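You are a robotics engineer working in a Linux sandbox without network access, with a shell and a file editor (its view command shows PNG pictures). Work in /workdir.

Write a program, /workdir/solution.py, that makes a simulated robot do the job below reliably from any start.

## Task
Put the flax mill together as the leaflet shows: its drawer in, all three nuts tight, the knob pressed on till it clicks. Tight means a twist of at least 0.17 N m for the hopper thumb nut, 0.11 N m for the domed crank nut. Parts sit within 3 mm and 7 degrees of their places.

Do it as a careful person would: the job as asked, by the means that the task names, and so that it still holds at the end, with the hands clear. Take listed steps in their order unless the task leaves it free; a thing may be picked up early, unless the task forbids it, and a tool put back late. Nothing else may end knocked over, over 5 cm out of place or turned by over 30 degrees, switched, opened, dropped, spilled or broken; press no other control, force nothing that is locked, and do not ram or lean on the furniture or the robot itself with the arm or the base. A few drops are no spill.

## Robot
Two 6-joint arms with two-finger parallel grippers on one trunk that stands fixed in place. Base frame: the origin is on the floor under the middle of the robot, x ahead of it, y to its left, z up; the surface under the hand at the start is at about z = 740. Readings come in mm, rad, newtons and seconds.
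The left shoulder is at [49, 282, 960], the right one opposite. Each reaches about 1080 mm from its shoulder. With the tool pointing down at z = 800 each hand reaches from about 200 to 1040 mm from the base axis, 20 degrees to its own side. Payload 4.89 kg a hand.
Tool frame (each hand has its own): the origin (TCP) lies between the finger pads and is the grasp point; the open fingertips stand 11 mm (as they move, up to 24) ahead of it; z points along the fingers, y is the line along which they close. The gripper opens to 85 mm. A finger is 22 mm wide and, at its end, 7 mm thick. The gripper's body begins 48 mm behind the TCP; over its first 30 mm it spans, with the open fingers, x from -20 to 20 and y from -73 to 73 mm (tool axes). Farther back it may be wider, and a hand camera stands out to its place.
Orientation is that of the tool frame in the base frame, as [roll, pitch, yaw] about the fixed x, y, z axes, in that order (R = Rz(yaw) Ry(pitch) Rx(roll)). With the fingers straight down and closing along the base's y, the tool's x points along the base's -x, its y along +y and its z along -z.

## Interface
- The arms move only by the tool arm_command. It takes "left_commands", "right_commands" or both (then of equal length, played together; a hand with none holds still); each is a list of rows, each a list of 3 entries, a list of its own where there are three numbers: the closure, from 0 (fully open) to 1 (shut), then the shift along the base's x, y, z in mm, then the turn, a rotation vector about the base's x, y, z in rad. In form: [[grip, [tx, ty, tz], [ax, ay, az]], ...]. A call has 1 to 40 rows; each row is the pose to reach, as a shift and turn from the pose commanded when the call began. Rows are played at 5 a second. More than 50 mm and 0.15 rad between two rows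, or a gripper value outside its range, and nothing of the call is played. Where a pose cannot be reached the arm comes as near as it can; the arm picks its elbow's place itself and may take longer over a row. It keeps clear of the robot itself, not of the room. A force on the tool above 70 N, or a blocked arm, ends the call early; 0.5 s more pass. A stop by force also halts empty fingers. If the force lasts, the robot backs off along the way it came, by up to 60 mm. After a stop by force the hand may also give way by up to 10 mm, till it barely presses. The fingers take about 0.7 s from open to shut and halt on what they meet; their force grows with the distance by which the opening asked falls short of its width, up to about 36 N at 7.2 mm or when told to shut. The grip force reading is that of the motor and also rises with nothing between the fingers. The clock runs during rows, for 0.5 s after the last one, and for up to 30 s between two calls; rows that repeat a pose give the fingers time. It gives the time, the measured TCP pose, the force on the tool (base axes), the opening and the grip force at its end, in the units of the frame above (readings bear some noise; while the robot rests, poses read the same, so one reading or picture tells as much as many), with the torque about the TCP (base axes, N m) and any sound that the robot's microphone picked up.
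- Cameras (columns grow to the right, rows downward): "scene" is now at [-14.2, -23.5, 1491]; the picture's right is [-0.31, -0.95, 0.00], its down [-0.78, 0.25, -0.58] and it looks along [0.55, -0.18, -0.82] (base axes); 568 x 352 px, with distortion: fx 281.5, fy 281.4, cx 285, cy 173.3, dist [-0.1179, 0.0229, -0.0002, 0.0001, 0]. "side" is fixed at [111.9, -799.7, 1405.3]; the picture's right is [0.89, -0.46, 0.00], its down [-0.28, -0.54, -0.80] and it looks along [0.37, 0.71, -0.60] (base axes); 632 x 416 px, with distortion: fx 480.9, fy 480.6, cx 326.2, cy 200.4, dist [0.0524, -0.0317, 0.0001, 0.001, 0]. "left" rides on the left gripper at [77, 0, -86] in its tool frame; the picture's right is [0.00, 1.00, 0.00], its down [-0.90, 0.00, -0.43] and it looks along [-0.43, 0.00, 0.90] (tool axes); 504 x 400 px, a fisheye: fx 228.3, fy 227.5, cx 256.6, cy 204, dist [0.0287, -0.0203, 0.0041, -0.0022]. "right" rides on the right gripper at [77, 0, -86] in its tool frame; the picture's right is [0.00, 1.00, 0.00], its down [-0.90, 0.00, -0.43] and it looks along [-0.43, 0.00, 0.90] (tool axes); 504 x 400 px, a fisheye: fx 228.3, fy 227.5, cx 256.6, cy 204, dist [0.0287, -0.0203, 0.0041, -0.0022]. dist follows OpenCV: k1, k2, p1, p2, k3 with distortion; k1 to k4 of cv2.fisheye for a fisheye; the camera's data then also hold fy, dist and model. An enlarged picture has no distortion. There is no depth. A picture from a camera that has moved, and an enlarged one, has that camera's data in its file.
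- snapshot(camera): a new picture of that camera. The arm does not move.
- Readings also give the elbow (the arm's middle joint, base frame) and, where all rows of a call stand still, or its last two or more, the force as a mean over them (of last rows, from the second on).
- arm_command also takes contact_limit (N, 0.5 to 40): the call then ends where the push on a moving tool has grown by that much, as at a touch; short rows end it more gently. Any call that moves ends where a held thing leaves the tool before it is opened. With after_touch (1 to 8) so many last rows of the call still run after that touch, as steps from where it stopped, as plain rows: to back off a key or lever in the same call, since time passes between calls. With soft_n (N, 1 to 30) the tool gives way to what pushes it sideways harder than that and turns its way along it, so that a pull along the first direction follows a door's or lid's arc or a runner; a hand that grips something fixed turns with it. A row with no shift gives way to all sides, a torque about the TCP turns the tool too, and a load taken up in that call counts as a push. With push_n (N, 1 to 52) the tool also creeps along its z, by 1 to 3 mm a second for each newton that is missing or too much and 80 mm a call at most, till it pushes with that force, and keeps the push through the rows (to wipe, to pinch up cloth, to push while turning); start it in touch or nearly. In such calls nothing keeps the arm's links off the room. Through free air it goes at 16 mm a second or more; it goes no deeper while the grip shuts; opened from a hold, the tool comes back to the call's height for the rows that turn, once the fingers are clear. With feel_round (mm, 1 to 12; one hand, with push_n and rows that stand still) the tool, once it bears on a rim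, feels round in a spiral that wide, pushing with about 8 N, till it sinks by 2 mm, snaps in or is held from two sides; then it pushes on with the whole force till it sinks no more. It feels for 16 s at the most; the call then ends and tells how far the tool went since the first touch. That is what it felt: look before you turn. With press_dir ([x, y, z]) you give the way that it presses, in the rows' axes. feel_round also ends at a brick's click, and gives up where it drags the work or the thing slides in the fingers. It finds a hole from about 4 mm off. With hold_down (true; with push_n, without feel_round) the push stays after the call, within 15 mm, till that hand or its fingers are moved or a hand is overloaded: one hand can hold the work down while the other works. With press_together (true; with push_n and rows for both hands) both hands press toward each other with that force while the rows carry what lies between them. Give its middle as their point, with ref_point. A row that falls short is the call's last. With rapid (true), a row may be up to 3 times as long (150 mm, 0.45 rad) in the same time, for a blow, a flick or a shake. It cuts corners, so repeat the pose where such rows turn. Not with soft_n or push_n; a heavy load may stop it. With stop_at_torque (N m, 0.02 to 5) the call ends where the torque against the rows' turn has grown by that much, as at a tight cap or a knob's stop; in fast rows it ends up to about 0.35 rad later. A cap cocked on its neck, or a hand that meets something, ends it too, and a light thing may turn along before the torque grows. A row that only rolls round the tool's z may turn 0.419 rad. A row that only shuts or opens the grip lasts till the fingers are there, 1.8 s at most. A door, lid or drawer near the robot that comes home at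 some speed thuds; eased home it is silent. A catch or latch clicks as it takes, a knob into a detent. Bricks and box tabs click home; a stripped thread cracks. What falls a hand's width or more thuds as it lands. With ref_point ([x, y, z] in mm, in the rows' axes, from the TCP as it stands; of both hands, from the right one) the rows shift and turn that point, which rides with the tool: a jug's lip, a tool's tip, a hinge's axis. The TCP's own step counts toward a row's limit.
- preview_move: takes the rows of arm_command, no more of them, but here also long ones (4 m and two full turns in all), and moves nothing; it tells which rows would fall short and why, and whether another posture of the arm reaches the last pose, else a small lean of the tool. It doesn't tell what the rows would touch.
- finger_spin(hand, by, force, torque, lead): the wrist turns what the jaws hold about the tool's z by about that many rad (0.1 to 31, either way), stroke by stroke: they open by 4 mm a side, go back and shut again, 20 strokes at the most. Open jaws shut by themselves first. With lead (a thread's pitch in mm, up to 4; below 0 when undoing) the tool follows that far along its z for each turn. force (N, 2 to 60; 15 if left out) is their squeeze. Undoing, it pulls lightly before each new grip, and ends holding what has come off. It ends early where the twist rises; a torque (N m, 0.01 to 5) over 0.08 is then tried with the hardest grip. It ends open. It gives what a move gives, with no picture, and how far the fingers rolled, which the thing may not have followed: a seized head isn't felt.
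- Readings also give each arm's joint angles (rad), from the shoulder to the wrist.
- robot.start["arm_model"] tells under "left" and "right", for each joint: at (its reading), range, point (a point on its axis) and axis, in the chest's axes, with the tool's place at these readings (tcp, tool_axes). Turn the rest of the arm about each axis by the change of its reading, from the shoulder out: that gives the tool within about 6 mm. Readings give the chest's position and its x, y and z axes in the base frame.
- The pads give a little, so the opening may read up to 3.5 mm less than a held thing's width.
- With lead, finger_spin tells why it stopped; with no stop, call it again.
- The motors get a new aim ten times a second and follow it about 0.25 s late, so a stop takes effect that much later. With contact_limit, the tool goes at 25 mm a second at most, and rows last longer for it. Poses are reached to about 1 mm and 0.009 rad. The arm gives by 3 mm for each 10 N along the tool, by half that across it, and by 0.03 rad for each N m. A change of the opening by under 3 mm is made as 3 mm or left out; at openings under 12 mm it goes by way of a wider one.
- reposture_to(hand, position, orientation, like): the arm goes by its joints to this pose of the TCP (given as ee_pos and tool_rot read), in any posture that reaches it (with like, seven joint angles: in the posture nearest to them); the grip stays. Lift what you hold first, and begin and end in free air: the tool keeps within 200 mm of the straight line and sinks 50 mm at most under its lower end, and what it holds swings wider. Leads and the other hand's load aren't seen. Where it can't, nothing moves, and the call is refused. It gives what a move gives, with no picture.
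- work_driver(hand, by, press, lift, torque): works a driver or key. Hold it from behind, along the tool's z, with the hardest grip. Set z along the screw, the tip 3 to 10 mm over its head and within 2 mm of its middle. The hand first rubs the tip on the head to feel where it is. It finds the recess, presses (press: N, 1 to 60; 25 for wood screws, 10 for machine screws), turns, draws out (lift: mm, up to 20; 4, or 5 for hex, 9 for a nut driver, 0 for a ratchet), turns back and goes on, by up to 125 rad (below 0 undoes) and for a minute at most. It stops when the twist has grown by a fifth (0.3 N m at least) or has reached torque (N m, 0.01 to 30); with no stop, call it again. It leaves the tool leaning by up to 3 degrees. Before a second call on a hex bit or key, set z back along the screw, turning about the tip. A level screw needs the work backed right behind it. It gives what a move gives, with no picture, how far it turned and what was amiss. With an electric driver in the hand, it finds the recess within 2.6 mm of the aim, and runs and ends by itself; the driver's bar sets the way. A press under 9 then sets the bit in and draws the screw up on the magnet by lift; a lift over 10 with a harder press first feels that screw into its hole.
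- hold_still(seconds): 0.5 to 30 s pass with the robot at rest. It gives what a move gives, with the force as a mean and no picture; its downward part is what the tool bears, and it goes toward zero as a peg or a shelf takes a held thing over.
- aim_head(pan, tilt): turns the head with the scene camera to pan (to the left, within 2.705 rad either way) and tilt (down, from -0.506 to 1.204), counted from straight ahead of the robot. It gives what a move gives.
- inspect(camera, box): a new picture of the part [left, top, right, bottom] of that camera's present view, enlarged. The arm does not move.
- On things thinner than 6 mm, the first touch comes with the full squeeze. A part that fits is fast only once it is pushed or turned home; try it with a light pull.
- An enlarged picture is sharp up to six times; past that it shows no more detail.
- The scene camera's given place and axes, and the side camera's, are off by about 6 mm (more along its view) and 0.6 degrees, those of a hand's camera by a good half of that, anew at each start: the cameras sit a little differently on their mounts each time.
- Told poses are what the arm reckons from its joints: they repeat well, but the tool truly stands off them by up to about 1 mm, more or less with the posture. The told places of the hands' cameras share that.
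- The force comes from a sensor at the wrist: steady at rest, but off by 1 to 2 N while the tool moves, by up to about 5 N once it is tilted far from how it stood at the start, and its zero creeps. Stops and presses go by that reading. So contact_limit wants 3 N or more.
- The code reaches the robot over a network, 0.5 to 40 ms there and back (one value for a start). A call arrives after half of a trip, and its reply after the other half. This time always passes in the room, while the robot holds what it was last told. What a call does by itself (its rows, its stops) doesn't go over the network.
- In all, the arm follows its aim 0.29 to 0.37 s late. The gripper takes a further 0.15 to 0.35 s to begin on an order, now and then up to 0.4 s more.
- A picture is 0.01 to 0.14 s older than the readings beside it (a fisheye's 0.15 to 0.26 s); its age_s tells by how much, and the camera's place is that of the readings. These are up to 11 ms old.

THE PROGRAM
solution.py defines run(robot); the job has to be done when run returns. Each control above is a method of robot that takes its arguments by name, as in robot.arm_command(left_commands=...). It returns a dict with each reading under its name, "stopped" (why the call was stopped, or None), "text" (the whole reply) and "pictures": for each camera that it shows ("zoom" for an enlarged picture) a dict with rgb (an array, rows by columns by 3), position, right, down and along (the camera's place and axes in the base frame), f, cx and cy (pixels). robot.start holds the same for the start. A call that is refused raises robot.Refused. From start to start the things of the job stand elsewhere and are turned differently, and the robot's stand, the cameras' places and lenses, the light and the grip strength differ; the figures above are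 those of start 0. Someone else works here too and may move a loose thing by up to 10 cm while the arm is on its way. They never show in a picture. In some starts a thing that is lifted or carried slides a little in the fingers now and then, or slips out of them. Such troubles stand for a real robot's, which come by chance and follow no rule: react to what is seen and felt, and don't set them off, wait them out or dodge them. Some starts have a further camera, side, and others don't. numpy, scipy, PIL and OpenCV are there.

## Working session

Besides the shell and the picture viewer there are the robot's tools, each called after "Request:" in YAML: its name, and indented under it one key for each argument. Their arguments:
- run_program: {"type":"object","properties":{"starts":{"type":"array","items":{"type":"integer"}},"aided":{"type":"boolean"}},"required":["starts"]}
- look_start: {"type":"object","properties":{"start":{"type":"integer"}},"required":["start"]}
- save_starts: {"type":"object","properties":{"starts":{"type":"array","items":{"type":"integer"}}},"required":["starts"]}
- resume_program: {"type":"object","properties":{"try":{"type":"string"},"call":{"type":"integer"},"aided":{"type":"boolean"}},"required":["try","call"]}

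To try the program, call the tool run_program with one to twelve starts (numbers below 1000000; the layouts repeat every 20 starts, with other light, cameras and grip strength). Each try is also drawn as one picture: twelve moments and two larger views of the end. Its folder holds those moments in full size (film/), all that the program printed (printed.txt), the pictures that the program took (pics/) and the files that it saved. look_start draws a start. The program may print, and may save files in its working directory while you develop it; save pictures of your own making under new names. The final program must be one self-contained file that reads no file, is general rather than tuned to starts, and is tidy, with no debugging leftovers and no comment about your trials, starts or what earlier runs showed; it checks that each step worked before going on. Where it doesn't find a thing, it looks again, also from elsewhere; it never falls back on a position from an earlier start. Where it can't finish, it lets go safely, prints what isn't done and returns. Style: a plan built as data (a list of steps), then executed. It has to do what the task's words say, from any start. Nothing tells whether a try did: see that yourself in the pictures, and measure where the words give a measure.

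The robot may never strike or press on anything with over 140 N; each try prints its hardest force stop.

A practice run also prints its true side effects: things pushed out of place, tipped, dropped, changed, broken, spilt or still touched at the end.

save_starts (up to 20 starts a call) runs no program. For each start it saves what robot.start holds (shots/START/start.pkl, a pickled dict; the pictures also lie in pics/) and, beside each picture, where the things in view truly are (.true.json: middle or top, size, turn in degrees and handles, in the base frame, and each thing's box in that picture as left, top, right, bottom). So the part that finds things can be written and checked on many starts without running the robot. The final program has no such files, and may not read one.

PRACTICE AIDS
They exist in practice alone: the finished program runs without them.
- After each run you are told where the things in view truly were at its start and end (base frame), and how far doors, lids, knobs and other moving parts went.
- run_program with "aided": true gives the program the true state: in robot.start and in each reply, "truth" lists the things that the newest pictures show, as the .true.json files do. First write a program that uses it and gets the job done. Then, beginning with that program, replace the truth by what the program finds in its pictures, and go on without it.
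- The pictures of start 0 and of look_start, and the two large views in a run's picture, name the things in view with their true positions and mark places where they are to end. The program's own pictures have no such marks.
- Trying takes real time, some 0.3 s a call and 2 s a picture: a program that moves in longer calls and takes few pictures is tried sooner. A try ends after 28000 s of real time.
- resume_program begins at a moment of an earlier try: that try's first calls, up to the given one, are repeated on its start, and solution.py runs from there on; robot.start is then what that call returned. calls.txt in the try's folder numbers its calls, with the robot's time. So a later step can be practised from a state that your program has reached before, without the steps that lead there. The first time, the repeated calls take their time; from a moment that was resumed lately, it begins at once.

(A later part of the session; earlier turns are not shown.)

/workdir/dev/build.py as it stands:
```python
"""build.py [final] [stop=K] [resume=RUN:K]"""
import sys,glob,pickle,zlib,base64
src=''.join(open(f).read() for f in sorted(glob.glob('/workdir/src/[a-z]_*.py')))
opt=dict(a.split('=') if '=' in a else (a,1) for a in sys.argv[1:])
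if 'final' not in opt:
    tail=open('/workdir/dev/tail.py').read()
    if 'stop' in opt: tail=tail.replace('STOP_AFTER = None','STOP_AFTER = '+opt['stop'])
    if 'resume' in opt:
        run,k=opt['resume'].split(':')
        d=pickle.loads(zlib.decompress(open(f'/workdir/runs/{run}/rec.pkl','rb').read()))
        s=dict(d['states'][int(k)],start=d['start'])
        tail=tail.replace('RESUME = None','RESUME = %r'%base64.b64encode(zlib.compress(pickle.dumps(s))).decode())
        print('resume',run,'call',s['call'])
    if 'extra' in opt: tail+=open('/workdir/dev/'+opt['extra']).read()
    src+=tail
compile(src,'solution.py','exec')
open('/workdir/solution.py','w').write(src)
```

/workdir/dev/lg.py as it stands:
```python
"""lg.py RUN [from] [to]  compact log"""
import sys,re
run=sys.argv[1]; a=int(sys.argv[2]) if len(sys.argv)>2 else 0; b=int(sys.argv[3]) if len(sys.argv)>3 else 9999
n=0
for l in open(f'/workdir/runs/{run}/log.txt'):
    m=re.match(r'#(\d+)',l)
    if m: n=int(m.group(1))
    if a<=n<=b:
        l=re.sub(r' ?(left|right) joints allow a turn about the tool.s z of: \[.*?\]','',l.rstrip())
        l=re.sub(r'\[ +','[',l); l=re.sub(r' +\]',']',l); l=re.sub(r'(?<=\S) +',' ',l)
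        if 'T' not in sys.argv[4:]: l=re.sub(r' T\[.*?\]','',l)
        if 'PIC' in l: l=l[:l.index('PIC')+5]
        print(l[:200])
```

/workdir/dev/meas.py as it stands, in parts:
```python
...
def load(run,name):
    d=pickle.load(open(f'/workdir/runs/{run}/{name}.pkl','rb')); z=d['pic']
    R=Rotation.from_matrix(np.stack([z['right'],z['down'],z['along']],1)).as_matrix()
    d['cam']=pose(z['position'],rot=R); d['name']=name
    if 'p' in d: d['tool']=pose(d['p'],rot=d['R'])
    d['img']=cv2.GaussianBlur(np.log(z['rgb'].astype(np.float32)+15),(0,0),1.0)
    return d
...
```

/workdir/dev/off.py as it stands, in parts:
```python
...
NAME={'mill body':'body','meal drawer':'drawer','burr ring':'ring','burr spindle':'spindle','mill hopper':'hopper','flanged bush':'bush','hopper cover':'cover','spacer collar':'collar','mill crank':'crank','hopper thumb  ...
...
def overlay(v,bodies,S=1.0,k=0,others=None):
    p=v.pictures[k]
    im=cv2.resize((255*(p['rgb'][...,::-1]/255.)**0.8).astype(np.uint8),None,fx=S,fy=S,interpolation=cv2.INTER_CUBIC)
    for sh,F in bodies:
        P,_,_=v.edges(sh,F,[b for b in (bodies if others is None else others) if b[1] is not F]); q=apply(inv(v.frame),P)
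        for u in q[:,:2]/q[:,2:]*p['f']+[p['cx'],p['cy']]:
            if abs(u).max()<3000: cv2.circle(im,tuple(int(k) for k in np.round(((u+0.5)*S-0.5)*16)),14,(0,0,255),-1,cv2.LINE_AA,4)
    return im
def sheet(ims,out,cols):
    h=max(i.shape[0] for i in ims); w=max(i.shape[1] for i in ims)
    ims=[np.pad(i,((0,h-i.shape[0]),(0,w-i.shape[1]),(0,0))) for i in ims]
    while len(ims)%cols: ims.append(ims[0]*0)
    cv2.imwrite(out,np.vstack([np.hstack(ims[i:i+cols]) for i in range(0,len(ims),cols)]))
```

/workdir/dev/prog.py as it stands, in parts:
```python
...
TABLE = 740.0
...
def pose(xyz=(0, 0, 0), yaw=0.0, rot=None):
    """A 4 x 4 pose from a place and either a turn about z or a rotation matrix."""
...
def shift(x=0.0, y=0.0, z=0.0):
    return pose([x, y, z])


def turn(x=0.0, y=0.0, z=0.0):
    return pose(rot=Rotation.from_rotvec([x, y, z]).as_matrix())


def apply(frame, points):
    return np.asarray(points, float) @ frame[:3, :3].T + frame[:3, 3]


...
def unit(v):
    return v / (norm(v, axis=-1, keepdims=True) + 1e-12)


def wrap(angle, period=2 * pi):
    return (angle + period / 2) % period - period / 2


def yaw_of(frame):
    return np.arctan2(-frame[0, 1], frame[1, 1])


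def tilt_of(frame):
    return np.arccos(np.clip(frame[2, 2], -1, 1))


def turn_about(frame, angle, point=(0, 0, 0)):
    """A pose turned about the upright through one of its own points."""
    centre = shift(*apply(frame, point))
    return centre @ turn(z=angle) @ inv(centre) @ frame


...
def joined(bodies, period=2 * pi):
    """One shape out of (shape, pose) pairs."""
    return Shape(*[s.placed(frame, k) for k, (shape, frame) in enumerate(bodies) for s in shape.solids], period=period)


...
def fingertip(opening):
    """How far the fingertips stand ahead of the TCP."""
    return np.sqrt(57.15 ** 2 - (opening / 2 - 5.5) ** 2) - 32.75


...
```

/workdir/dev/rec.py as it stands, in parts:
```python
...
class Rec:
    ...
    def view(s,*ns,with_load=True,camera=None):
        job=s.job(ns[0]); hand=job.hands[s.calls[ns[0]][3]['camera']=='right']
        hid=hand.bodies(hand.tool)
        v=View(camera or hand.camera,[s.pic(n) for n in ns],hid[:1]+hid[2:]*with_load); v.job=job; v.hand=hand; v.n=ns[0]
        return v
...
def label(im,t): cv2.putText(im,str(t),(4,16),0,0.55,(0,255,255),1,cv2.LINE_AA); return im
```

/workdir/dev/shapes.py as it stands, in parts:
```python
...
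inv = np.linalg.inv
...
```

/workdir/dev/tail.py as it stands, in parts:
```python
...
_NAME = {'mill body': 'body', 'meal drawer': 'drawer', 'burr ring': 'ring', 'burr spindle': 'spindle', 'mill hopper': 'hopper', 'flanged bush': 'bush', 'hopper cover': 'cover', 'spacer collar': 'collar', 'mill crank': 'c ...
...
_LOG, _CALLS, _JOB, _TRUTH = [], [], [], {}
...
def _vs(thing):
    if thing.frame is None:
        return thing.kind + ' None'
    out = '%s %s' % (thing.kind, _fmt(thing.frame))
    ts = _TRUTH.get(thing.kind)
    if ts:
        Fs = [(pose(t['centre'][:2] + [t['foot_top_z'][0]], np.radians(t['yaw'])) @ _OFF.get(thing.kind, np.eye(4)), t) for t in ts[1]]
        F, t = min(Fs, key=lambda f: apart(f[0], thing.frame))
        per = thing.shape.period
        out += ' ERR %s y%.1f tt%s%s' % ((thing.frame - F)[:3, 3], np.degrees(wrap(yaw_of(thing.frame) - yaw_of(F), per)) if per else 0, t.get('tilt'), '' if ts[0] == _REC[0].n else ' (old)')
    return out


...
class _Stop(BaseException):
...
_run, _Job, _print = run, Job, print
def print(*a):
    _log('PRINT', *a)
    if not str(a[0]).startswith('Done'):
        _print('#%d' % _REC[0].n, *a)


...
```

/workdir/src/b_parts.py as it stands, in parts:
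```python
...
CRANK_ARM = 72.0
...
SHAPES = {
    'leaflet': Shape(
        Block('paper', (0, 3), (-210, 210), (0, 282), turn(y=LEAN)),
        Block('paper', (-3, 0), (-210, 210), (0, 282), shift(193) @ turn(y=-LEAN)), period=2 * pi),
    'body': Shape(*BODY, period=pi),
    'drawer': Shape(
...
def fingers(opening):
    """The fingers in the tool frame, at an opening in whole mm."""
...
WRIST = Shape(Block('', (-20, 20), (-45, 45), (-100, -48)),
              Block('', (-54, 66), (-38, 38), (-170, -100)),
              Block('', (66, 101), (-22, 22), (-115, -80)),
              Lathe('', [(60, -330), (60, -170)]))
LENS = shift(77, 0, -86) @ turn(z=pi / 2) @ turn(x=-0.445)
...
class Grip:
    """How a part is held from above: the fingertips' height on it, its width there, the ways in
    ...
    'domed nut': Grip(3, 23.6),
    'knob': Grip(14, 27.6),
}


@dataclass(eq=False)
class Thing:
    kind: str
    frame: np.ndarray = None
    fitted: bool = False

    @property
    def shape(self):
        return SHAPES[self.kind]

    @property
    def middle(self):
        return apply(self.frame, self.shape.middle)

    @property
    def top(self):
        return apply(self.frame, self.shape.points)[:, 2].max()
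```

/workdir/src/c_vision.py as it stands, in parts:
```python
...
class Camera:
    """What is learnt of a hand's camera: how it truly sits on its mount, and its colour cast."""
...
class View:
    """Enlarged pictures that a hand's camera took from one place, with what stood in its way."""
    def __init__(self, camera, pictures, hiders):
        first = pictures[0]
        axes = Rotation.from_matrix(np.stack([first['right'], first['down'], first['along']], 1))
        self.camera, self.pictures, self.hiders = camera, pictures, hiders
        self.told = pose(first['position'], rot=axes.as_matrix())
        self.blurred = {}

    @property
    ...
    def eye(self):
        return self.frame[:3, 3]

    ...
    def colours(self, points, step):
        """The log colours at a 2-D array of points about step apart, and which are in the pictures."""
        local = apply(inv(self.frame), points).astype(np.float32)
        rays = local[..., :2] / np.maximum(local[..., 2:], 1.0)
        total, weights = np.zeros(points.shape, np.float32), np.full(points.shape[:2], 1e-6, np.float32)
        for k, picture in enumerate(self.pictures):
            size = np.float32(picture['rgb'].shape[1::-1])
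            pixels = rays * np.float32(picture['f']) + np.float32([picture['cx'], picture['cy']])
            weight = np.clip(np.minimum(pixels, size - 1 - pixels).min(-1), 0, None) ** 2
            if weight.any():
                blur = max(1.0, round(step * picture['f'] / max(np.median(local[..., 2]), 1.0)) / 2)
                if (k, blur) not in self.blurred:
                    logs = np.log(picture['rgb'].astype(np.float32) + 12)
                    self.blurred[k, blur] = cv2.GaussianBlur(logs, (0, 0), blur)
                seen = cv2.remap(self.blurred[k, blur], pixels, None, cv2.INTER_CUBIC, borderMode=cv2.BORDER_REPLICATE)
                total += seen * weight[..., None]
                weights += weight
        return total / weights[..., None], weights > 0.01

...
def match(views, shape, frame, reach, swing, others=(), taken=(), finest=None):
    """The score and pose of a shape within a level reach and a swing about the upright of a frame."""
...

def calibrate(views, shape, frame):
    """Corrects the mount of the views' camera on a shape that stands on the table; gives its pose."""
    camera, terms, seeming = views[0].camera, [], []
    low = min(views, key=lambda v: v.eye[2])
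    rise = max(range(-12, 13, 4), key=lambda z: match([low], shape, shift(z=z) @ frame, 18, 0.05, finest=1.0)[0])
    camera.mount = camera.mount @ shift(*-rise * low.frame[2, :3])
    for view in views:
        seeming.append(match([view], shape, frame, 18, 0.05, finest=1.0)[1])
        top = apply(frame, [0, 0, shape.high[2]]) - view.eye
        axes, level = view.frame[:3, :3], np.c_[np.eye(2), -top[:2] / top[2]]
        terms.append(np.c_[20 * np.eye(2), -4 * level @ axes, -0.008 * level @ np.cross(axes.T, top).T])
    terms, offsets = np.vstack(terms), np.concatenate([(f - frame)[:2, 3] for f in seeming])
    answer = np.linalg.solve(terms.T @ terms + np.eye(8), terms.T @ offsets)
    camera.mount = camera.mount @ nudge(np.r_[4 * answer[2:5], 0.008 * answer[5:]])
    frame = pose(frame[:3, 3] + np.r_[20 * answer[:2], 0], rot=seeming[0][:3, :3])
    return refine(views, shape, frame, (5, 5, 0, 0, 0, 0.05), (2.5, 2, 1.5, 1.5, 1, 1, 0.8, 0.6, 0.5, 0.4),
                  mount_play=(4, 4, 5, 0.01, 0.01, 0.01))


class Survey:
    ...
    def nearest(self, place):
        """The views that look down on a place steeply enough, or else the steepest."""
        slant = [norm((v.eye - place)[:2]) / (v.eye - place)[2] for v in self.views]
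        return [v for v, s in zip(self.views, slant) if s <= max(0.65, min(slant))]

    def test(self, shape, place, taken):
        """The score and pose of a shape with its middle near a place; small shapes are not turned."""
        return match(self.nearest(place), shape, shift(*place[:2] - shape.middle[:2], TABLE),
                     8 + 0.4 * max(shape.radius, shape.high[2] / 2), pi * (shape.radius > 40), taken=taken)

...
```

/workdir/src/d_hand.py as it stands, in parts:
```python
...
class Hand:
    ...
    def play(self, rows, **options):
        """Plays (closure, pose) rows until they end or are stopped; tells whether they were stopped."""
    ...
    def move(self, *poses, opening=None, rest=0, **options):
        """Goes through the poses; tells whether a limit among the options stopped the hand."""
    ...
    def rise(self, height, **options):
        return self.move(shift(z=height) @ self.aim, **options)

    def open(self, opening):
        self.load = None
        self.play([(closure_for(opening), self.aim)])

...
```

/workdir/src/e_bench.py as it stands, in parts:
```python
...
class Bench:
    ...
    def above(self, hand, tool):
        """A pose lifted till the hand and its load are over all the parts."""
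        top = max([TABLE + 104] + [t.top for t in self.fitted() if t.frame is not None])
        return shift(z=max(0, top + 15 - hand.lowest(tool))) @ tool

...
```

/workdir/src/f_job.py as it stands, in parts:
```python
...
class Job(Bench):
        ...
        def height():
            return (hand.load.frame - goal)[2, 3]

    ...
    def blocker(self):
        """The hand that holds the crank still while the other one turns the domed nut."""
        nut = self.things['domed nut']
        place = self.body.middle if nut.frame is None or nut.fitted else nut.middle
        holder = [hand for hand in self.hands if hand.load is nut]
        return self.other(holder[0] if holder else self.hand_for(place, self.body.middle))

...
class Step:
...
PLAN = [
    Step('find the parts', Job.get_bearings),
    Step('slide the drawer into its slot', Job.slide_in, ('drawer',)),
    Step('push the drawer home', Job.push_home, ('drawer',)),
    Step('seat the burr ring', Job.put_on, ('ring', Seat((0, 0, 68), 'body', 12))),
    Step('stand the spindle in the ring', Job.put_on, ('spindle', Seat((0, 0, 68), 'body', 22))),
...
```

View /workdir/runs/022_start3/film.png

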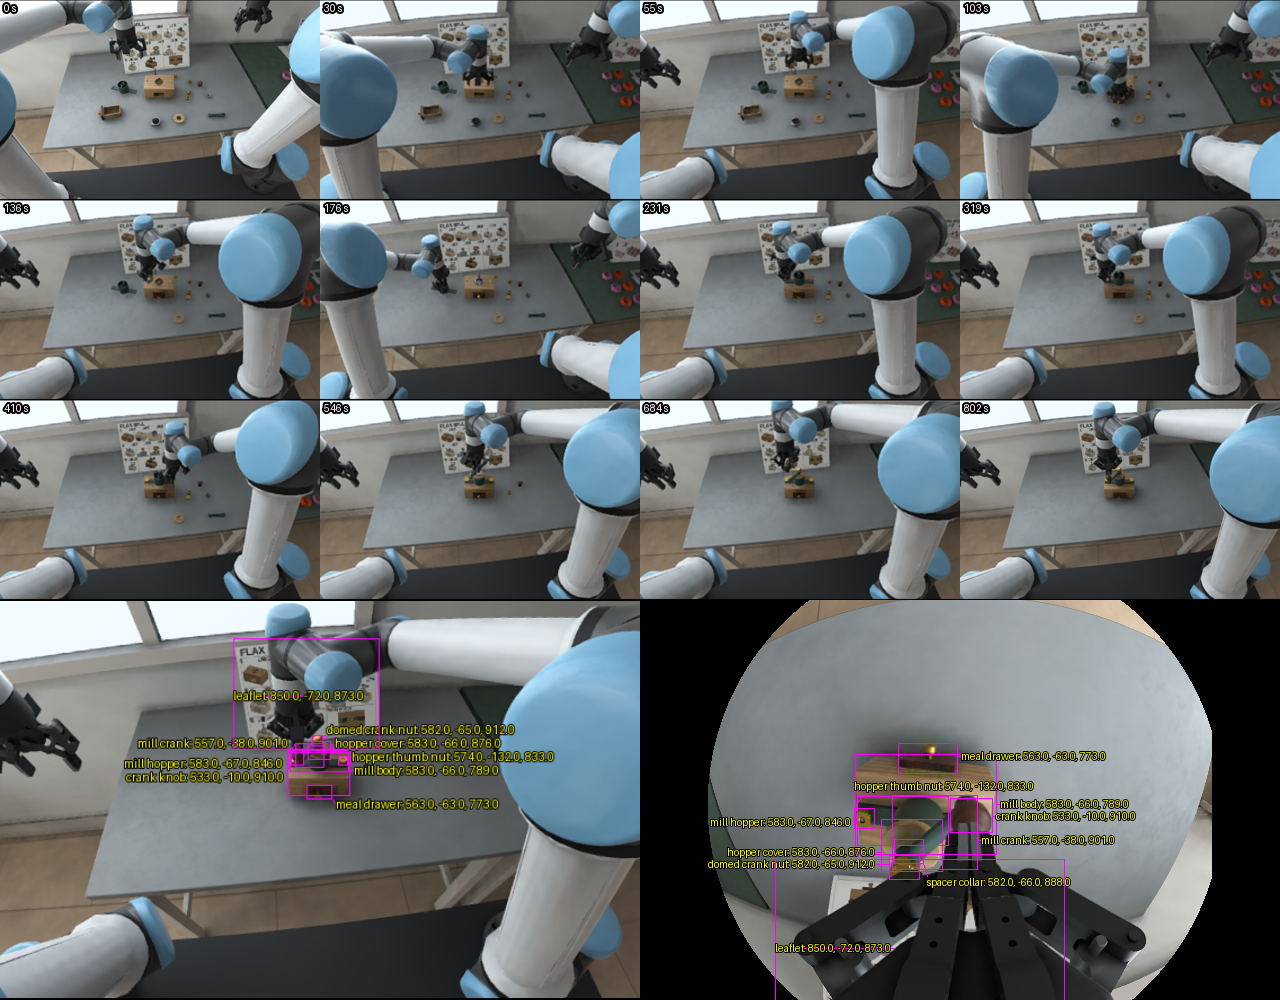

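```bash
cd /workdir/dev; cat > p4.py <<'E'
from rec import *
import sys
R=Rec(sys.argv[1]); last=None
for n,c in R.calls.items():
    if n<int(sys.argv[2]): continue
    t=c[4].get('truth') or []
    s=' '.join('%s %s z%s y%.0f t%s;'%(NAME[x['name']],x['centre'][:2],x['foot_top_z'],x['yaw'],x['tilt']) for x in t if NAME.get(x['name']) in ('crank','knob','spindle','domed nut')).replace('.0','')
    if s!=last and s: print(n,s)
    last=s or last
E
python3 p4.py 022_start3 236 | head -40
cat > v5.py <<'E'
from rec import *
R=Rec('022_start3'); ims=[]
for n in (250,251,289,290):
    v=R.view(n); j=v.job
    ims.append(label(overlay(v,[(t.shape,t.frame) for t in (j.things['spindle'],j.things['crank'])][:2*(n%2==1 and 0)],1.0),n))
sheet(ims,'../pics/v.png',4)
E
python3 v5.py
```

```text
236 spindle [582, -66] z[808, 912] y46 t0; crank [555, -43] z[921, 946] y140 t0; domed nut [545, -233] z[740, 758] y1 t0; knob [596, -311] z[740, 773] y165 t0;
238 spindle [582, -66] z[808, 912] y46 t0; crank [554, -43] z[892, 918] y140 t0; domed nut [545, -233] z[740, 758] y1 t0; knob [596, -311] z[740, 773] y165 t0;
239 spindle [583, -66] z[808, 912] y49 t1; crank [554, -42] z[877, 922] y139 t13; domed nut [545, -233] z[740, 758] y1 t0; knob [596, -311] z[740, 773] y165 t0;
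247 spindle [583, -66] z[808, 912] y49 t1; crank [554, -42] z[877, 922] y139 t13; domed nut [545, -232] z[740, 758] y1 t0; knob [596, -311] z[740, 773] y165 t0;
249 spindle [583, -66] z[808, 912] y49 t1; crank [554, -42] z[877, 922] y139 t13; domed nut [584, -65] z[932, 950] y174 t0; knob [596, -311] z[740, 773] y165 t0;
250 spindle [583, -66] z[808, 912] y49 t1; crank [554, -42] z[877, 922] y139 t13; domed nut [584, -65] z[932, 950] y173 t0; knob [596, -311] z[740, 773] y165 t0;
252 spindle [583, -66] z[808, 912] y49 t1; crank [554, -42] z[877, 922] y139 t13; domed nut [582, -65] z[922, 939] y174 t0; knob [596, -311] z[740, 773] y165 t0;
254 spindle [582, -66] z[808, 912] y49 t1; crank [553, -42] z[877, 922] y139 t13; domed nut [582, -66] z[908, 926] y174 t1; knob [596, -311] z[740, 773] y165 t0;
255 spindle [582, -66] z[808, 913] y49 t1; crank [553, -42] z[877, 922] y139 t12; domed nut [581, -66] z[908, 926] y174 t1; knob [596, -311] z[740, 773] y165 t0;
257 spindle [582, -66] z[808, 913] y41 t1; crank [555, -39] z[878, 922] y133 t12; domed nut [581, -66] z[908, 926] y59 t1; knob [596, -311] z[740, 773] y165 t0;
258 spindle [582, -66] z[808, 912] y44 t1; crank [556, -39] z[877, 922] y134 t13; domed nut [582, -66] z[908, 926] y62 t1; knob [596, -311] z[740, 773] y165 t0;
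260 spindle [582, -66] z[808, 913] y41 t1; crank [555, -39] z[878, 922] y133 t12; domed nut [581, -66] z[907, 925] y45 t1; knob [596, -311] z[740, 773] y165 t0;
261 spindle [582, -66] z[808, 913] y41 t1; crank [555, -39] z[878, 922] y133 t12; domed nut [581, -66] z[906, 924] y-145 t1; knob [596, -311] z[740, 773] y165 t0;
262 spindle [582, -66] z[808, 912] y41 t1; crank [556, -39] z[879, 922] y133 t11; domed nut [581, -66] z[906, 924] y25 t1; knob [596, -311] z[740, 773] y165 t0;
263 spindle [582, -66] z[808, 912] y41 t1; crank [555, -39] z[879, 922] y133 t11; domed nut [581, -66] z[905, 923] y-164 t1; knob [596, -311] z[740, 773] y165 t0;
264 spindle [582, -66] z[808, 912] y41 t0; crank [556, -39] z[881, 921] y134 t9; domed nut [582, -66] z[905, 922] y5 t0; knob [596, -311] z[740, 773] y165 t0;
265 spindle [582, -66] z[808, 912] y39 t0; crank [556, -40] z[884, 920] y134 t8; domed nut [583, -66] z[904, 922] y175 t0; knob [596, -311] z[740, 773] y165 t0;
266 spindle [582, -66] z[808, 912] y39 t0; crank [556, -39] z[885, 920] y134 t6; domed nut [582, -66] z[904, 921] y-15 t0; knob [596, -311] z[740, 773] y165 t0;
267 spindle [582, -66] z[808, 912] y38 t0; crank [556, -39] z[887, 919] y134 t5; domed nut [582, -66] z[903, 921] y155 t0; knob [596, -311] z[740, 773] y165 t0;
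268 spindle [582, -66] z[808, 912] y37 t0; crank [556, -40] z[889, 919] y134 t3; domed nut [582, -66] z[903, 920] y-36 t0; knob [596, -311] z[740, 773] y165 t0;
269 spindle [582, -66] z[808, 912] y45 t1; crank [556, -39] z[889, 918] y134 t3; domed nut [582, -66] z[902, 920] y170 t0; knob [596, -311] z[740, 773] y165 t0;
270 spindle [582, -66] z[808, 912] y40 t1; crank [556, -39] z[888, 918] y133 t3; domed nut [582, -66] z[902, 920] y165 t1; knob [596, -311] z[740, 773] y165 t0;
271 spindle [582, -66] z[808, 912] y34 t1; crank [557, -39] z[890, 918] y133 t2; domed nut [582, -66] z[902, 920] y159 t1; knob [596, -311] z[740, 773] y165 t0;
272 spindle [582, -66] z[808, 912] y32 t1; crank [557, -39] z[890, 918] y133 t2; domed nut [582, -66] z[902, 920] y157 t1; knob [596, -311] z[740, 773] y165 t0;
273 spindle [582, -66] z[808, 912] y29 t1; crank [557, -39] z[890, 918] y133 t2; domed nut [582, -66] z[902, 920] y154 t1; knob [596, -311] z[740, 773] y165 t0;
274 spindle [582, -66] z[808, 912] y27 t1; crank [557, -39] z[890, 918] y132 t2; domed nut [582, -66] z[902, 920] y152 t1; knob [596, -311] z[740, 773] y165 t0;
275 spindle [582, -66] z[808, 912] y28 t1; crank [557, -39] z[890, 918] y132 t2; domed nut [581, -66] z[902, 920] y153 t1; knob [596, -311] z[740, 773] y165 t0;
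276 spindle [582, -66] z[808, 912] y38 t1; crank [556, -39] z[888, 919] y134 t3; domed nut [582, -66] z[902, 920] y163 t1; knob [596, -311] z[740, 773] y165 t0;
286 spindle [582, -66] z[808, 912] y38 t1; crank [556, -39] z[888, 919] y134 t3; domed nut [582, -66] z[902, 920] y163 t1; knob [596, -310] z[740, 773] y165 t0;
288 spindle [582, -66] z[808, 912] y38 t1; crank [556, -39] z[888, 919] y134 t3; domed nut [582, -66] z[902, 920] y163 t1; knob [559, -7] z[933, 966] y-172 t0;
291 spindle [582, -66] z[808, 912] y38 t1; crank [556, -39] z[888, 919] y134 t3; domed nut [582, -66] z[902, 920] y163 t1; knob [533, -15] z[927, 959] y-172 t0;
293 spindle [582, -66] z[809, 914] y42 t1; crank [556, -39] z[882, 920] y134 t8; domed nut [582, -65] z[903, 922] y167 t1; knob [531, -14] z[907, 940] y-172 t0;
294 spindle [582, -66] z[809, 914] y43 t1; crank [556, -39] z[883, 920] y134 t8; domed nut [582, -65] z[903, 921] y169 t1; knob [531, -12] z[894, 929] y-172 t3;
295 spindle [582, -66] z[808, 913] y44 t1; crank [556, -38] z[886, 919] y134 t5; domed nut [582, -65] z[902, 921] y169 t1; knob [531, -12] z[898, 933] y-172 t3;
296 spindle [582, -66] z[808, 913] y44 t1; crank [556, -38] z[885, 919] y134 t5; domed nut [582, -65] z[902, 921] y169 t1; knob [531, -12] z[895, 931] y-169 t5;
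299 spindle [582, -66] z[809, 914] y44 t1; crank [556, -38] z[882, 920] y134 t8; domed nut [582, -65] z[903, 922] y169 t1; knob [531, -12] z[892, 928] y-169 t6;
300 spindle [582, -66] z[809, 914] y44 t1; crank [556, -38] z[882, 920] y134 t9; domed nut [582, -65] z[903, 922] y169 t1; knob [531, -12] z[892, 928] y-169 t5;
301 spindle [582, -66] z[809, 914] y44 t1; crank [556, -38] z[881, 920] y134 t9; domed nut [582, -65] z[903, 922] y169 t1; knob [531, -12] z[892, 927] y-169 t5;
302 spindle [582, -66] z[809, 914] y44 t1; crank [556, -38] z[880, 920] y134 t10; domed nut [582, -65] z[904, 922] y169 t1; knob [531, -12] z[891, 927] y-169 t5;
303 spindle [582, -66] z[810, 914] y44 t1; crank [556, -38] z[880, 921] y134 t10; domed nut [582, -65] z[904, 922] y169 t1; knob [531, -11] z[890, 926] y-169 t6;
```

View /workdir/pics/v.png

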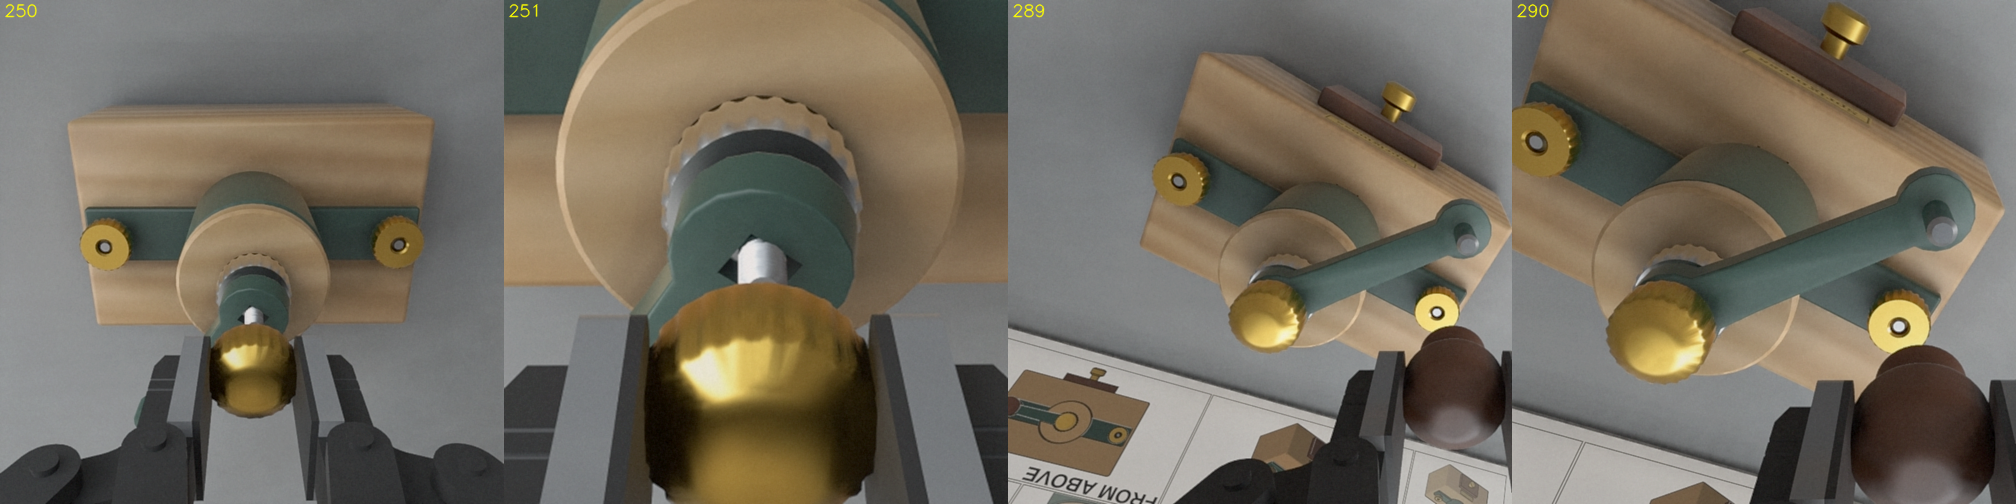

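```bash
cd /workdir/dev; python3 p4.py 022_start3 304 | cut -c1-200 | head -8; cat > x_lev.py <<'E'

def _tr(tag):
    r=_CALLS[-1][4]
    _print(tag, ' '.join('%s %s z%s y%.0f t%s;'%(_NAME[x['name']],x['centre'][:2],x['foot_top_z'],x['yaw'],x['tilt']) for x in r['truth'] if _NAME.get(x['name']) in ('crank','knob','spindle','body')).replace('.0',''), r['right_ft_force'])

def _exp(self, name):
    hand=self.hands[1]; knob=self.things['knob']
    hand.aim=hand.tool
    hand.open(42); _tr('start')
    tool=pose([533,-10,896+14+fingertip(27.6)],rot=hand.tool[:3,:3])
    hand.move(shift(z=20)@tool,tool,contact_limit=5); hand.open(0); _tr('grip')
    hub=np.array([582,-66,897.])
    for k in range(9):
        ax=np.array([np.sin(2.3),-np.cos(2.3),0])
        hand.play([(1.0,shift(*hub)@turn(*ax*0.026)@shift(*-hub)@hand.aim)]); _tr('lift%d'%k)
        if hand.force[2]<-7: break
    hand.open(42); _tr('open')
    hand.rise(40); hand.robot.hold_still(seconds=20); _tr('later')
    raise _Stop()
PLAN[17]=Step('exp',_exp,('knob',))
E
cd ..; python3 dev/build.py resume=022_start3:17 extra=x_lev.py
```

```text
304 spindle [582, -66] z[810, 914] y44 t1; crank [556, -38] z[879, 921] y134 t11; domed nut [582, -65] z[904, 922] y169 t1; knob [531, -12] z[889, 925] y-169 t6;
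305 spindle [582, -66] z[810, 914] y44 t1; crank [556, -38] z[878, 921] y133 t11; domed nut [582, -65] z[904, 922] y169 t1; knob [531, -11] z[888, 925] y-169 t7;
306 spindle [582, -66] z[810, 914] y44 t1; crank [556, -38] z[878, 921] y133 t11; domed nut [582, -65] z[904, 922] y169 t1; knob [531, -11] z[887, 924] y-169 t7;
307 spindle [582, -66] z[810, 915] y43 t1; crank [556, -38] z[877, 921] y133 t12; domed nut [582, -65] z[904, 922] y168 t1; knob [531, -11] z[886, 924] y-169 t9;
308 spindle [582, -66] z[809, 914] y44 t1; crank [557, -38] z[883, 920] y134 t7; domed nut [582, -65] z[903, 921] y169 t1; knob [531, -11] z[891, 928] y-169 t7;
334 spindle [582, -66] z[809, 914] y43 t1; crank [556, -38] z[882, 920] y134 t8; domed nut [582, -65] z[903, 921] y169 t1; knob [531, -11] z[890, 928] y-169 t8;
335 spindle [582, -66] z[809, 914] y43 t1; crank [556, -38] z[882, 920] y133 t9; domed nut [582, -65] z[903, 922] y169 t1; knob [531, -11] z[889, 927] y-169 t9;
336 spindle [582, -66] z[809, 914] y43 t1; crank [556, -38] z[881, 920] y133 t9; domed nut [582, -65] z[903, 922] y168 t1; knob [531, -11] z[889, 927] y-169 t9;
resume 022_start3 call 296
```

Request:
resume_program:
  try: "022_start3"
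  call: 308
  aided: true

```text
start 3: the program ran to its end; ended at 747 s after 15 calls; force stops 0; side effects: none; picture: runs/023_start3/film.png
truly, at the start (base frame, mm): mill body middle [584.0, -66.0, 789.0], turned -98.0 degrees; burr ring middle [377.0, -25.0, 751.0], turned -154.0 degrees; burr spindle middle [679.0, -52.0, 792.0], turned 14.0 degrees; mill hopper middle [616.0, 140.0, 766.0], turned -110.0 degrees; flanged bush middle [504.0, -216.0, 751.0], turned 20.0 degrees; hopper cover middle [388.0, -147.0, 744.0], turned -82.0 degrees; spacer collar middle [513.0, -338.0, 745.0], turned 176.0 degrees; mill crank middle [381.0, -348.0, 752.0], turned 85.0 degrees; meal drawer middle [460.0, 212.0, 761.0], turned -176.0 degrees; hopper thumb nut middle [679.0, -178.0, 747.0], turned 75.0 degrees; hopper thumb nut middle [623.0, -258.0, 747.0], turned 70.0 degrees; domed crank nut middle [545.0, -233.0, 749.0], turned 1.0 degrees; crank knob middle [596.0, -311.0, 756.0], turned 165.0 degrees; leaflet middle [850.0, -72.0, 873.0], turned -87.0 degrees
truly, at the end (base frame, mm): mill body middle [582.0, -66.0, 789.0], turned -97.0 degrees; burr ring middle [583.0, -67.0, 819.0], turned -97.0 degrees; burr spindle middle [582.0, -66.0, 861.0], turned 44.0 degrees; mill hopper middle [583.0, -67.0, 846.0], turned -97.0 degrees; flanged bush middle [582.0, -66.0, 872.0], turned 33.0 degrees; hopper cover middle [583.0, -66.0, 876.0], turned -89.0 degrees; spacer collar middle [582.0, -66.0, 888.0], turned -156.0 degrees; mill crank middle [557.0, -38.0, 902.0], turned 134.0 degrees; meal drawer middle [563.0, -63.0, 773.0], turned -97.0 degrees; hopper thumb nut middle [591.0, -1.0, 833.0], turned -37.0 degrees; hopper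 thumb nut middle [574.0, -132.0, 833.0], turned -25.0 degrees; domed crank nut middle [582.0, -65.0, 912.0], turned 169.0 degrees; crank knob middle [532.0, -12.0, 912.0], turned -169.0 degrees; leaflet middle [850.0, -72.0, 873.0], turned -87.0 degrees
start body [582, -66] z[740, 839] y-97 t0; spindle [582, -66] z[809, 914] y44 t1; crank [557, -38] z[883, 920] y134 t7; knob [531, -11] z[891, 928] y-169 t7; [0.2, 0.0, -0.6]
grip body [582, -66] z[740, 839] y-97 t0; spindle [582, -66] z[809, 914] y44 t1; crank [557, -38] z[883, 920] y134 t7; knob [531, -11] z[891, 928] y-169 t7; [0.2, 0.3, 0.0]
lift0 body [582, -66] z[740, 839] y-97 t0; spindle [583, -66] z[809, 913] y43 t1; crank [557, -38] z[885, 919] y133 t6; knob [532, -11] z[893, 929] y-169 t6; [-0.4, -0.6, -0.7]
lift1 body [582, -66] z[740, 839] y-97 t0; spindle [582, -66] z[808, 913] y44 t1; crank [557, -38] z[887, 919] y133 t4; knob [532, -12] z[896, 931] y-169 t4; [-0.1, -0.4, -1.4]
lift2 body [582, -66] z[740, 839] y-97 t0; spindle [583, -66] z[808, 912] y43 t0; crank [557, -39] z[889, 918] y133 t3; knob [533, -12] z[898, 932] y-169 t2; [0.2, -0.3, -0.7]
lift3 body [582, -66] z[740, 839] y-97 t0; spindle [583, -66] z[808, 912] y43 t1; crank [558, -38] z[892, 918] y133 t1; knob [533, -12] z[901, 934] y-169 t1; [-0.8, 0.5, -0.2]
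lift4 body [582, -66] z[740, 839] y-97 t0; spindle [582, -66] z[808, 912] y43 t1; crank [557, -39] z[892, 919] y134 t1; knob [533, -13] z[902, 936] y-169 t1; [0.6, -0.6, -1.8]
lift5 body [582, -66] z[740, 839] y-97 t0; spindle [582, -66] z[808, 912] y43 t1; crank [558, -39] z[892, 921] y133 t2; knob [533, -13] z[904, 938] y-169 t2; [0.2, -0.9, -1.0]
lift6 body [582, -66] z[740, 839] y-97 t0; spindle [582, -66] z[808, 912] y43 t0; crank [558, -39] z[892, 923] y133 t4; knob [535, -14] z[905, 940] y-169 t4; [-0.3, -1.0, -0.8]
lift7 body [582, -66] z[740, 839] y-97 t0; spindle [582, -66] z[809, 913] y43 t0; crank [558, -40] z[892, 925] y133 t5; knob [535, -15] z[907, 943] y-169 t5; [1.0, -0.9, -0.1]
lift8 body [582, -66] z[740, 839] y-97 t0; spindle [582, -66] z[809, 913] y43 t0; crank [558, -40] z[892, 927] y133 t6; knob [535, -15] z[908, 945] y-169 t6; [-0.6, -0.2, 0.5]
open body [582, -66] z[740, 839] y-97 t0; spindle [582, -66] z[808, 913] y44 t1; crank [557, -38] z[886, 919] y134 t5; knob [532, -12] z[894, 930] y-169 t5; [-0.1, 0.0, -0.7]
later body [582, -66] z[740, 839] y-97 t0; spindle [582, -66] z[808, 913] y44 t1; crank [557, -38] z[886, 919] y134 t5; knob [532, -12] z[894, 930] y-169 t5; [0.2, -0.1, -0.8]
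last step 17 calls 311 clock 746.7 MB 99
```

```bash
cd /workdir/dev; python3 p4.py 020_start9 266 | grep -o "^[0-9]* \|domed nut[^;]*" | paste - - | head -4; python3 p4.py 020_start19 233 | grep -o "^[0-9]* \|crank[^;]*" | paste - - | head -4; python3 lg.py 020_start19 232 236 | cut -c1-170; python3 - <<'E'
from rec import *
for run,n,side in (('020_start19',235,None),('020_start9',267,None)):
    R=Rec(run); c=R.calls[n]; k=[k for k in c[3] if 'commands' in k][0]
    print(len(c[3][k]),[np.round(r[1]).astype(int).tolist() for r in c[3][k][::3]])
E
```

```text
266 	domed nut [589, -296] z[740, 758] y-56 t0
267 	domed nut [773, -428] z[736, 767] y68 t34
268 	domed nut [792, -460] z[740, 758] y-75 t180
298 	domed nut [792, -459] z[740, 758] y-75 t180
233 	crank [333, 18] z[740, 765] y103 t0
235 	crank [395, -76] z[734, 767] y81 t175
236 	crank [411, -80] z[724, 767] y49 t169
268 	crank [323, 196] z[912, 949] y-118 t172
#232 t423 pick>grab L4 [335.5 7.7 765.8] y-77 o27.8 F[0.8 0. 0.1] contact=5
#233 t424 pick>grab>open L1 [335.7 7.7 766.2] y-77 o13.7 F[0.5 0.1 0.3]
#234 t424 pick PIC l
      match crank 0.39 moved [0.8 0.4 0.]
   = pick True score 0.39 crank [343. -17.6 740.] y103.7 t0.0 ERR [2. -1.2 0.] y0.7 tt0 HOLD [10.6 -0.2 13.2]
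#235 t426 inspect_host>travel L25 [336.1 7.8 953.2] y-77 o0.0 F[0.6 0. -0.5] STOP 6 (left): the held thing left the tool; the commanded pose is now the measured one
PRINT Trying to put the crank on: the crank has left the fingers.
#236 t427 recover L1 [336.2 7.7 953.] y-77 o0.0 F[0.7 0.2 -0.5]
25 [[0, 0, 47], [0, 0, 187], [0, 12, 187], [-1, 47, 187], [-2, 82, 187], [-4, 117, 187], [-5, 152, 187], [-6, 187, 187], [-6, 199, 187]]
40 [[0, 0, 39], [0, 0, 154], [0, 0, 193], [11, 27, 193], [22, 53, 193], [33, 80, 193], [44, 107, 193], [55, 133, 193], [66, 160, 193], [77, 186, 193], [88, 213, 193], [99, 240, 193], [110, 266, 193], [117, 284, 193]]
```

```bash
cd /workdir; cp -r src src_v4; python3 - <<'E'
def sub(f,a,b):
    s=open(f).read(); assert s.count(a)==1,(f,a,s.count(a)); open(f,'w').write(s.replace(a,b))
# ---- parts
f='src/b_parts.py'
s=open(f).read()
a=s.index("    'knob': Grip(14, 27.6),\n}")
s=s[:a]+'''    'knob': Grip(14, 27.6),
}
PIN_GRIP = Grip(12, 6.9, at=(CRANK_ARM, 0))

# Where a part can be held however it lies: a point, the width there and the lines to close along.
ALONG_X, ALONG_Y, ALONG_Z = [np.array([axis, -axis]) for axis in np.eye(3)]
AROUND = np.array([turn(z=k * pi / 8)[:3, 1] for k in range(16)])
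PINCHES = {
    'drawer': [((0, 40, 20), 56, ALONG_X), ((0, 70, 18), 56, ALONG_X), ((0, 84, 18), 36, ALONG_Z)],
    'ring': [((0, 0, 13), 43.8, AROUND)],
    'spindle': [((0, 0, 38), 10, AROUND), ((0, 0, 76), 10, AROUND)],
    'hopper': [((0, 0, 30), 58, AROUND)],
    'thumb nut': [((0, 0, 9.5), 22.4, AROUND)],
    'bush': [((0, 0, 15), 22, AROUND)],
    'cover': [((0, 0, 4.5), 58, AROUND)],
    'collar': [((0, 0, 5.5), 26.2, AROUND)],
    'crank': [((36, 0, 4.5), 13, ALONG_Y), ((CRANK_ARM, 0, 21), 6.9, ALONG_X)],
    'domed nut': [((0, 0, 8), 23.6, AROUND)],
    'knob': [((0, 0, 21.5), 27.6, AROUND)],
}

# The turns, about x and y, in which a fallen part may come to rest.
ON_SIDE, ON_HEAD = (0, pi / 2), (0, pi)
TUMBLES = {
    'drawer': [(0, 1.57), (0, -1.57), (-pi / 2, 0), (pi - 0.07, 0)],
    'spindle': [(0, 1.68)],
    'hopper': [(pi / 2, 0), ON_HEAD],
    'cover': [ON_HEAD],
    'collar': [ON_SIDE],
    'crank': [(pi / 2, 0), (-pi / 2, 0), (0, pi - 0.2)],
}


@lru_cache(None)
def postures(kind):
    """The ways in which a part may lie, upright first: the shape so laid, and the part's pose in it."""
    shape = SHAPES[kind]
    ways = [(shape, np.eye(4))]
    for tumble in TUMBLES.get(kind, (ON_SIDE, ON_HEAD)):
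        laid = turn(*tumble) @ shift(*-shape.middle)
        laid = shift(z=0.3 - apply(laid, shape.points)[:, 2].min()) @ laid
        ways.append((joined([(shape, laid)], shape.period if tumble == ON_HEAD else 2 * pi), laid))
    return ways


@dataclass(eq=False)
class Thing:
    """A part or the leaflet. Its frame is None while it is not found; a fallen one may lie any way up."""
    kind: str
    frame: np.ndarray = None
    fitted: bool = False
    fallen: bool = False

    @property
    def shape(self):
        return SHAPES[self.kind]

    @property
    def middle(self):
        return apply(self.frame, self.shape.middle)

    @property
    def top(self):
        return apply(self.frame, self.shape.points)[:, 2].max()

    @property
    def upright(self):
        return tilt_of(self.frame) < 0.1

    @property
    def postures(self):
        return postures(self.kind) if self.fallen else [(self.shape, np.eye(4))]
'''
open(f,'w').write(s)
# ---- vision
f='src/c_vision.py'
sub(f,'''        self.blurred = {}
''','')
sub(f,'''                if (k, blur) not in self.blurred:
                    logs = np.log(picture['rgb'].astype(np.float32) + 12)
                    self.blurred[k, blur] = cv2.GaussianBlur(logs, (0, 0), blur)
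                seen = cv2.remap(self.blurred[k, blur], pixels, None, cv2.INTER_CUBIC, borderMode=cv2.BORDER_REPLICATE)
''','''                logs = cv2.GaussianBlur(np.log(picture['rgb'].astype(np.float32) + 12), (0, 0), blur)
                seen = cv2.remap(logs, pixels, None, cv2.INTER_CUBIC, borderMode=cv2.BORDER_REPLICATE)
''')
sub(f,"for k, picture in enumerate(self.pictures):","for picture in self.pictures:")
s=open(f).read()
a=s.index("    def test(self, shape, place, taken):")
s=s[:a]+'''    def test(self, thing, place, taken):
        """The score and pose of a thing with its middle near a place."""
        found = []
        for shape, laid in thing.postures:
            reach, swing = 8 + 0.4 * max(shape.radius, shape.high[2] / 2), pi * (shape.radius > 40 or thing.fallen)
            frame = shift(*place[:2] - shape.middle[:2], TABLE)
            score, frame = match(self.nearest(place), shape, frame, reach, swing, taken=taken)
            found.append((score, frame @ laid))
        return best_of(found)

    def find(self, thing, taken):
        """The score and pose of the best match of a thing on the table."""
        spots = self.spots(thing.shape, taken, 2 if thing.shape.radius > 40 else 12)
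        return best_of([self.test(thing, place, taken) for place in spots])
'''
s=s.replace('''def calibrate(views''','''def best_of(found):
    """The best of some (score, pose) pairs."""
    return max(found, key=lambda pair: pair[0], default=(0, None))


def calibrate(views''')
open(f,'w').write(s)
E
cat > src/d_hand.py <<'E'


# ---------------------------------------------------------------- a hand

class Trouble(Exception):
    """Something went wrong that another attempt may mend."""


def rotation_between(start, end):
    return Rotation.from_matrix(end[:3, :3] @ start[:3, :3].T).as_rotvec()


def between(start, end, share):
    rot = turn(*share * rotation_between(start, end)) @ start
    return pose(start[:3, 3] + share * (end - start)[:3, 3], rot=rot[:3, :3])


def closure_for(opening):
    return 1 - np.clip(opening, 0, 85) / 85


def gripper(tool, opening):
    """The (shape, pose) pairs of the fingers and the wrist."""
    return [(fingers(round(opening)), tool), (WRIST, tool)]


def lowest(bodies):
    return min(apply(frame, shape.points)[:, 2].min() for shape, frame in bodies)


def wrist_point(tool):
    return apply(tool, [0, 0, -242])


class Hand:
    """One arm. Its tool is the pose that it reads, its aim the pose that it was last told.

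    Its load's pose is kept in the tool's frame as the hold, and in the camera's as pictured."""

    ROW_SHIFT, ROW_TURN, ROW_ROLL, ROWS = 48.0, 0.145, 0.41, 40
    WRIST_RANGE, WRIST_OFFSET = 2.95, 134.0
    NEAREST, NEAREST_TO_OTHER, REACH = 268.0, 340.0, 860.0

    def __init__(self, robot, side):
        self.robot, self.side, self.sign = robot, side, 1 if side == 'left' else -1
        self.base = np.array(robot.start['arm_model'][side]['point'][0][:2], float)
        self.lens = robot.start['pictures'][side]
        self.camera = Camera()
        self.load, self.hold, self.load_width, self.closure = None, None, 0.0, 0.0
        self.pictured, self.pictured_score = None, 0.0
        self.read(robot.start)
        self.aim = self.tool

    def read(self, reply):
        def reading(name):
            return np.array(reply[f'{self.side}_{name}'], float)

        self.tool = pose(reading('ee_pos'), rot=Rotation.from_euler('xyz', reading('tool_rot')).as_matrix())
        self.opening, self.force, self.torque = float(reading('opening')), reading('ft_force'), reading('torque')
        self.stopped, self.heard = reply['stopped'], reply.get('heard', '')

    def strain(self, place):
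        """How awkward it is to have the wrist over a place; over REACH if too far, or too near a shoulder."""
        own, other = norm(place[:2] - self.base), norm(place[:2] - self.base * [1, -1])
        return max(own, self.REACH + 6 * max(self.NEAREST - own, self.NEAREST_TO_OTHER - other))

    def heading(self, tool):
        """The bearing of the plane in which the arm stands for a pose."""
        x, y = wrist_point(tool)[:2] - self.base
        return np.arctan2(y, x) + self.sign * np.arcsin(min(self.WRIST_OFFSET / np.hypot(x, y), 1))

    def wrist(self, tool):
        """How far the last joint stands from the middle of its range, anticlockwise from above."""
        x, y, _ = np.cross(turn(z=self.heading(tool))[:3, 1], tool[:3, 2]) @ tool[:3, :3]
        return np.arctan2(y, x)

    def can_turn_to(self, tool):
        return abs(self.wrist(tool)) < self.WRIST_RANGE

    def can_work_at(self, tool):
        return self.can_turn_to(tool) and self.strain(wrist_point(tool)) <= self.REACH

    def bodies(self, tool):
        """The (shape, pose) pairs of the hand at a pose, and of its load."""
        return gripper(tool, self.opening) + ([(self.load.shape, tool @ self.hold)] if self.load else [])

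    def lifted(self, tool, height):
        """A pose raised, if need be, till all of the hand and its load is over a height."""
        return shift(z=max(0, height - lowest(self.bodies(tool)))) @ tool

    def way(self, start, end):
        """Poses a row apart along a straight line, the wrist turning within its range."""
        swing = self.wrist(end) - self.wrist(start) + wrap(self.heading(end) - self.heading(start))
        swing += wrap(yaw_of(end) - yaw_of(start) - swing)
        unswung = turn_about(end, -swing)
        angle = abs(swing) + norm(rotation_between(start, unswung))
        n = int(max(norm((end - start)[:3, 3]) / self.ROW_SHIFT, angle / self.ROW_TURN)) + 1
        return [turn_about(between(start, unswung, share), share * swing) for share in np.arange(1, n + 1) / n]

    def commands(self, rows):
        """Rows as the robot takes them, their turns running on past a half turn without a jump."""
        commands, last = [], np.zeros(3)
        for closure, tool in rows:
            short = rotation_between(self.aim, tool)
            last = min(short, short - 2 * pi * unit(short), key=lambda v: norm(v - last))
            commands.append([float(closure), (tool - self.aim)[:3, 3].tolist(), last.tolist()])
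        return {f'{self.side}_commands': commands}

    def reaches(self, *poses):
        """Whether the arm could go through the poses; it does not move."""
        ways = [self.way(start, end) for start, end in zip([self.aim, *poses], poses)]
        rows = [(self.closure, tool) for way in ways for tool in way[::-4][::-1]]
        return 'short' not in self.robot.preview_move(**self.commands(rows))['text']

    def play(self, rows, **options):
        """Plays (closure, pose) rows until they end or are stopped; tells whether they were stopped."""
        for k in range(0, len(rows), self.ROWS):
            batch = rows[k:k + self.ROWS]
            self.read(self.robot.arm_command(**self.commands(batch), **options))
            self.closure, goal = batch[-1]
            if self.stopped or 'push_n' in options:
                self.aim = self.tool
                break
            in_touch = norm(self.force) > 5
            astray = norm((goal - self.tool)[:3, 3]) > 4 + 0.3 * norm(self.force)
            self.aim = between(goal, self.tool, 1 if astray else 0 if in_touch else 0.3)
        if self.load:
            self.load.frame = self.tool @ self.hold
        return bool(self.stopped)

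    def is_at(self, tool):
        return norm((tool - self.tool)[:3, 3]) < 4 and norm(rotation_between(self.tool, tool)) < 0.05

    def move(self, *poses, opening=None, rest=0, **options):
        """Goes through the poses; tells whether a limit among the options stopped the hand."""
        path = []
        for start, end in zip([self.aim, *poses], poses):
            path += path[-1:] * 2 + self.way(start, end)
        closure = self.closure if opening is None else closure_for(opening)
        stopped = self.play([(closure, tool) for tool in path + path[-1:] * rest], **options)
        if not (options or stopped or self.is_at(poses[-1])):
            stopped = self.play([(closure, tool) for tool in self.way(self.aim, poses[-1])])
        if self.load and self.opening < self.load_width - 3:
            lost, self.load = self.load, None
            lost.frame, lost.fitted, lost.fallen = None, False, True
            raise Trouble(f'the {lost.kind} has left the fingers')
        if not options and (stopped or not self.is_at(poses[-1])):
            raise Trouble(f'the {self.side} hand did not get there: {self.stopped or "out of reach"}')
        return stopped

    def rise(self, height, **options):
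        return self.move(shift(z=height) @ self.aim, **options)

    def open(self, opening):
        self.load = None
        self.play([(closure_for(opening), self.aim)])

    def pictures(self, boxes, with_load=True):
        shots = [self.robot.inspect(camera=self.side, box=[int(b) for b in box])['pictures']['zoom'] for box in boxes]
        hiders = self.bodies(self.tool)
        return View(self.camera, shots, hiders[:1] + hiders[2:] * with_load)

    def look(self, centre, radius, with_load=True):
        """An enlarged view of what lies within a radius of a point."""
        x, y, z = apply(inv(self.tool @ LENS @ self.camera.mount), centre)
        f, size = self.lens['f'], np.array(self.lens['rgb'].shape[1::-1])
        half = np.clip(f * np.arctan(radius / norm([x, y, z])), 42, 150)
        pixel = f * np.arctan2(np.hypot(x, y), z) * unit(np.array([x, y])) + [self.lens['cx'], self.lens['cy']]
        pixel = np.clip(pixel, half, size - half)
        return self.pictures([np.r_[pixel - half, pixel + half]], with_load)
E
```

```text
(no output)
```

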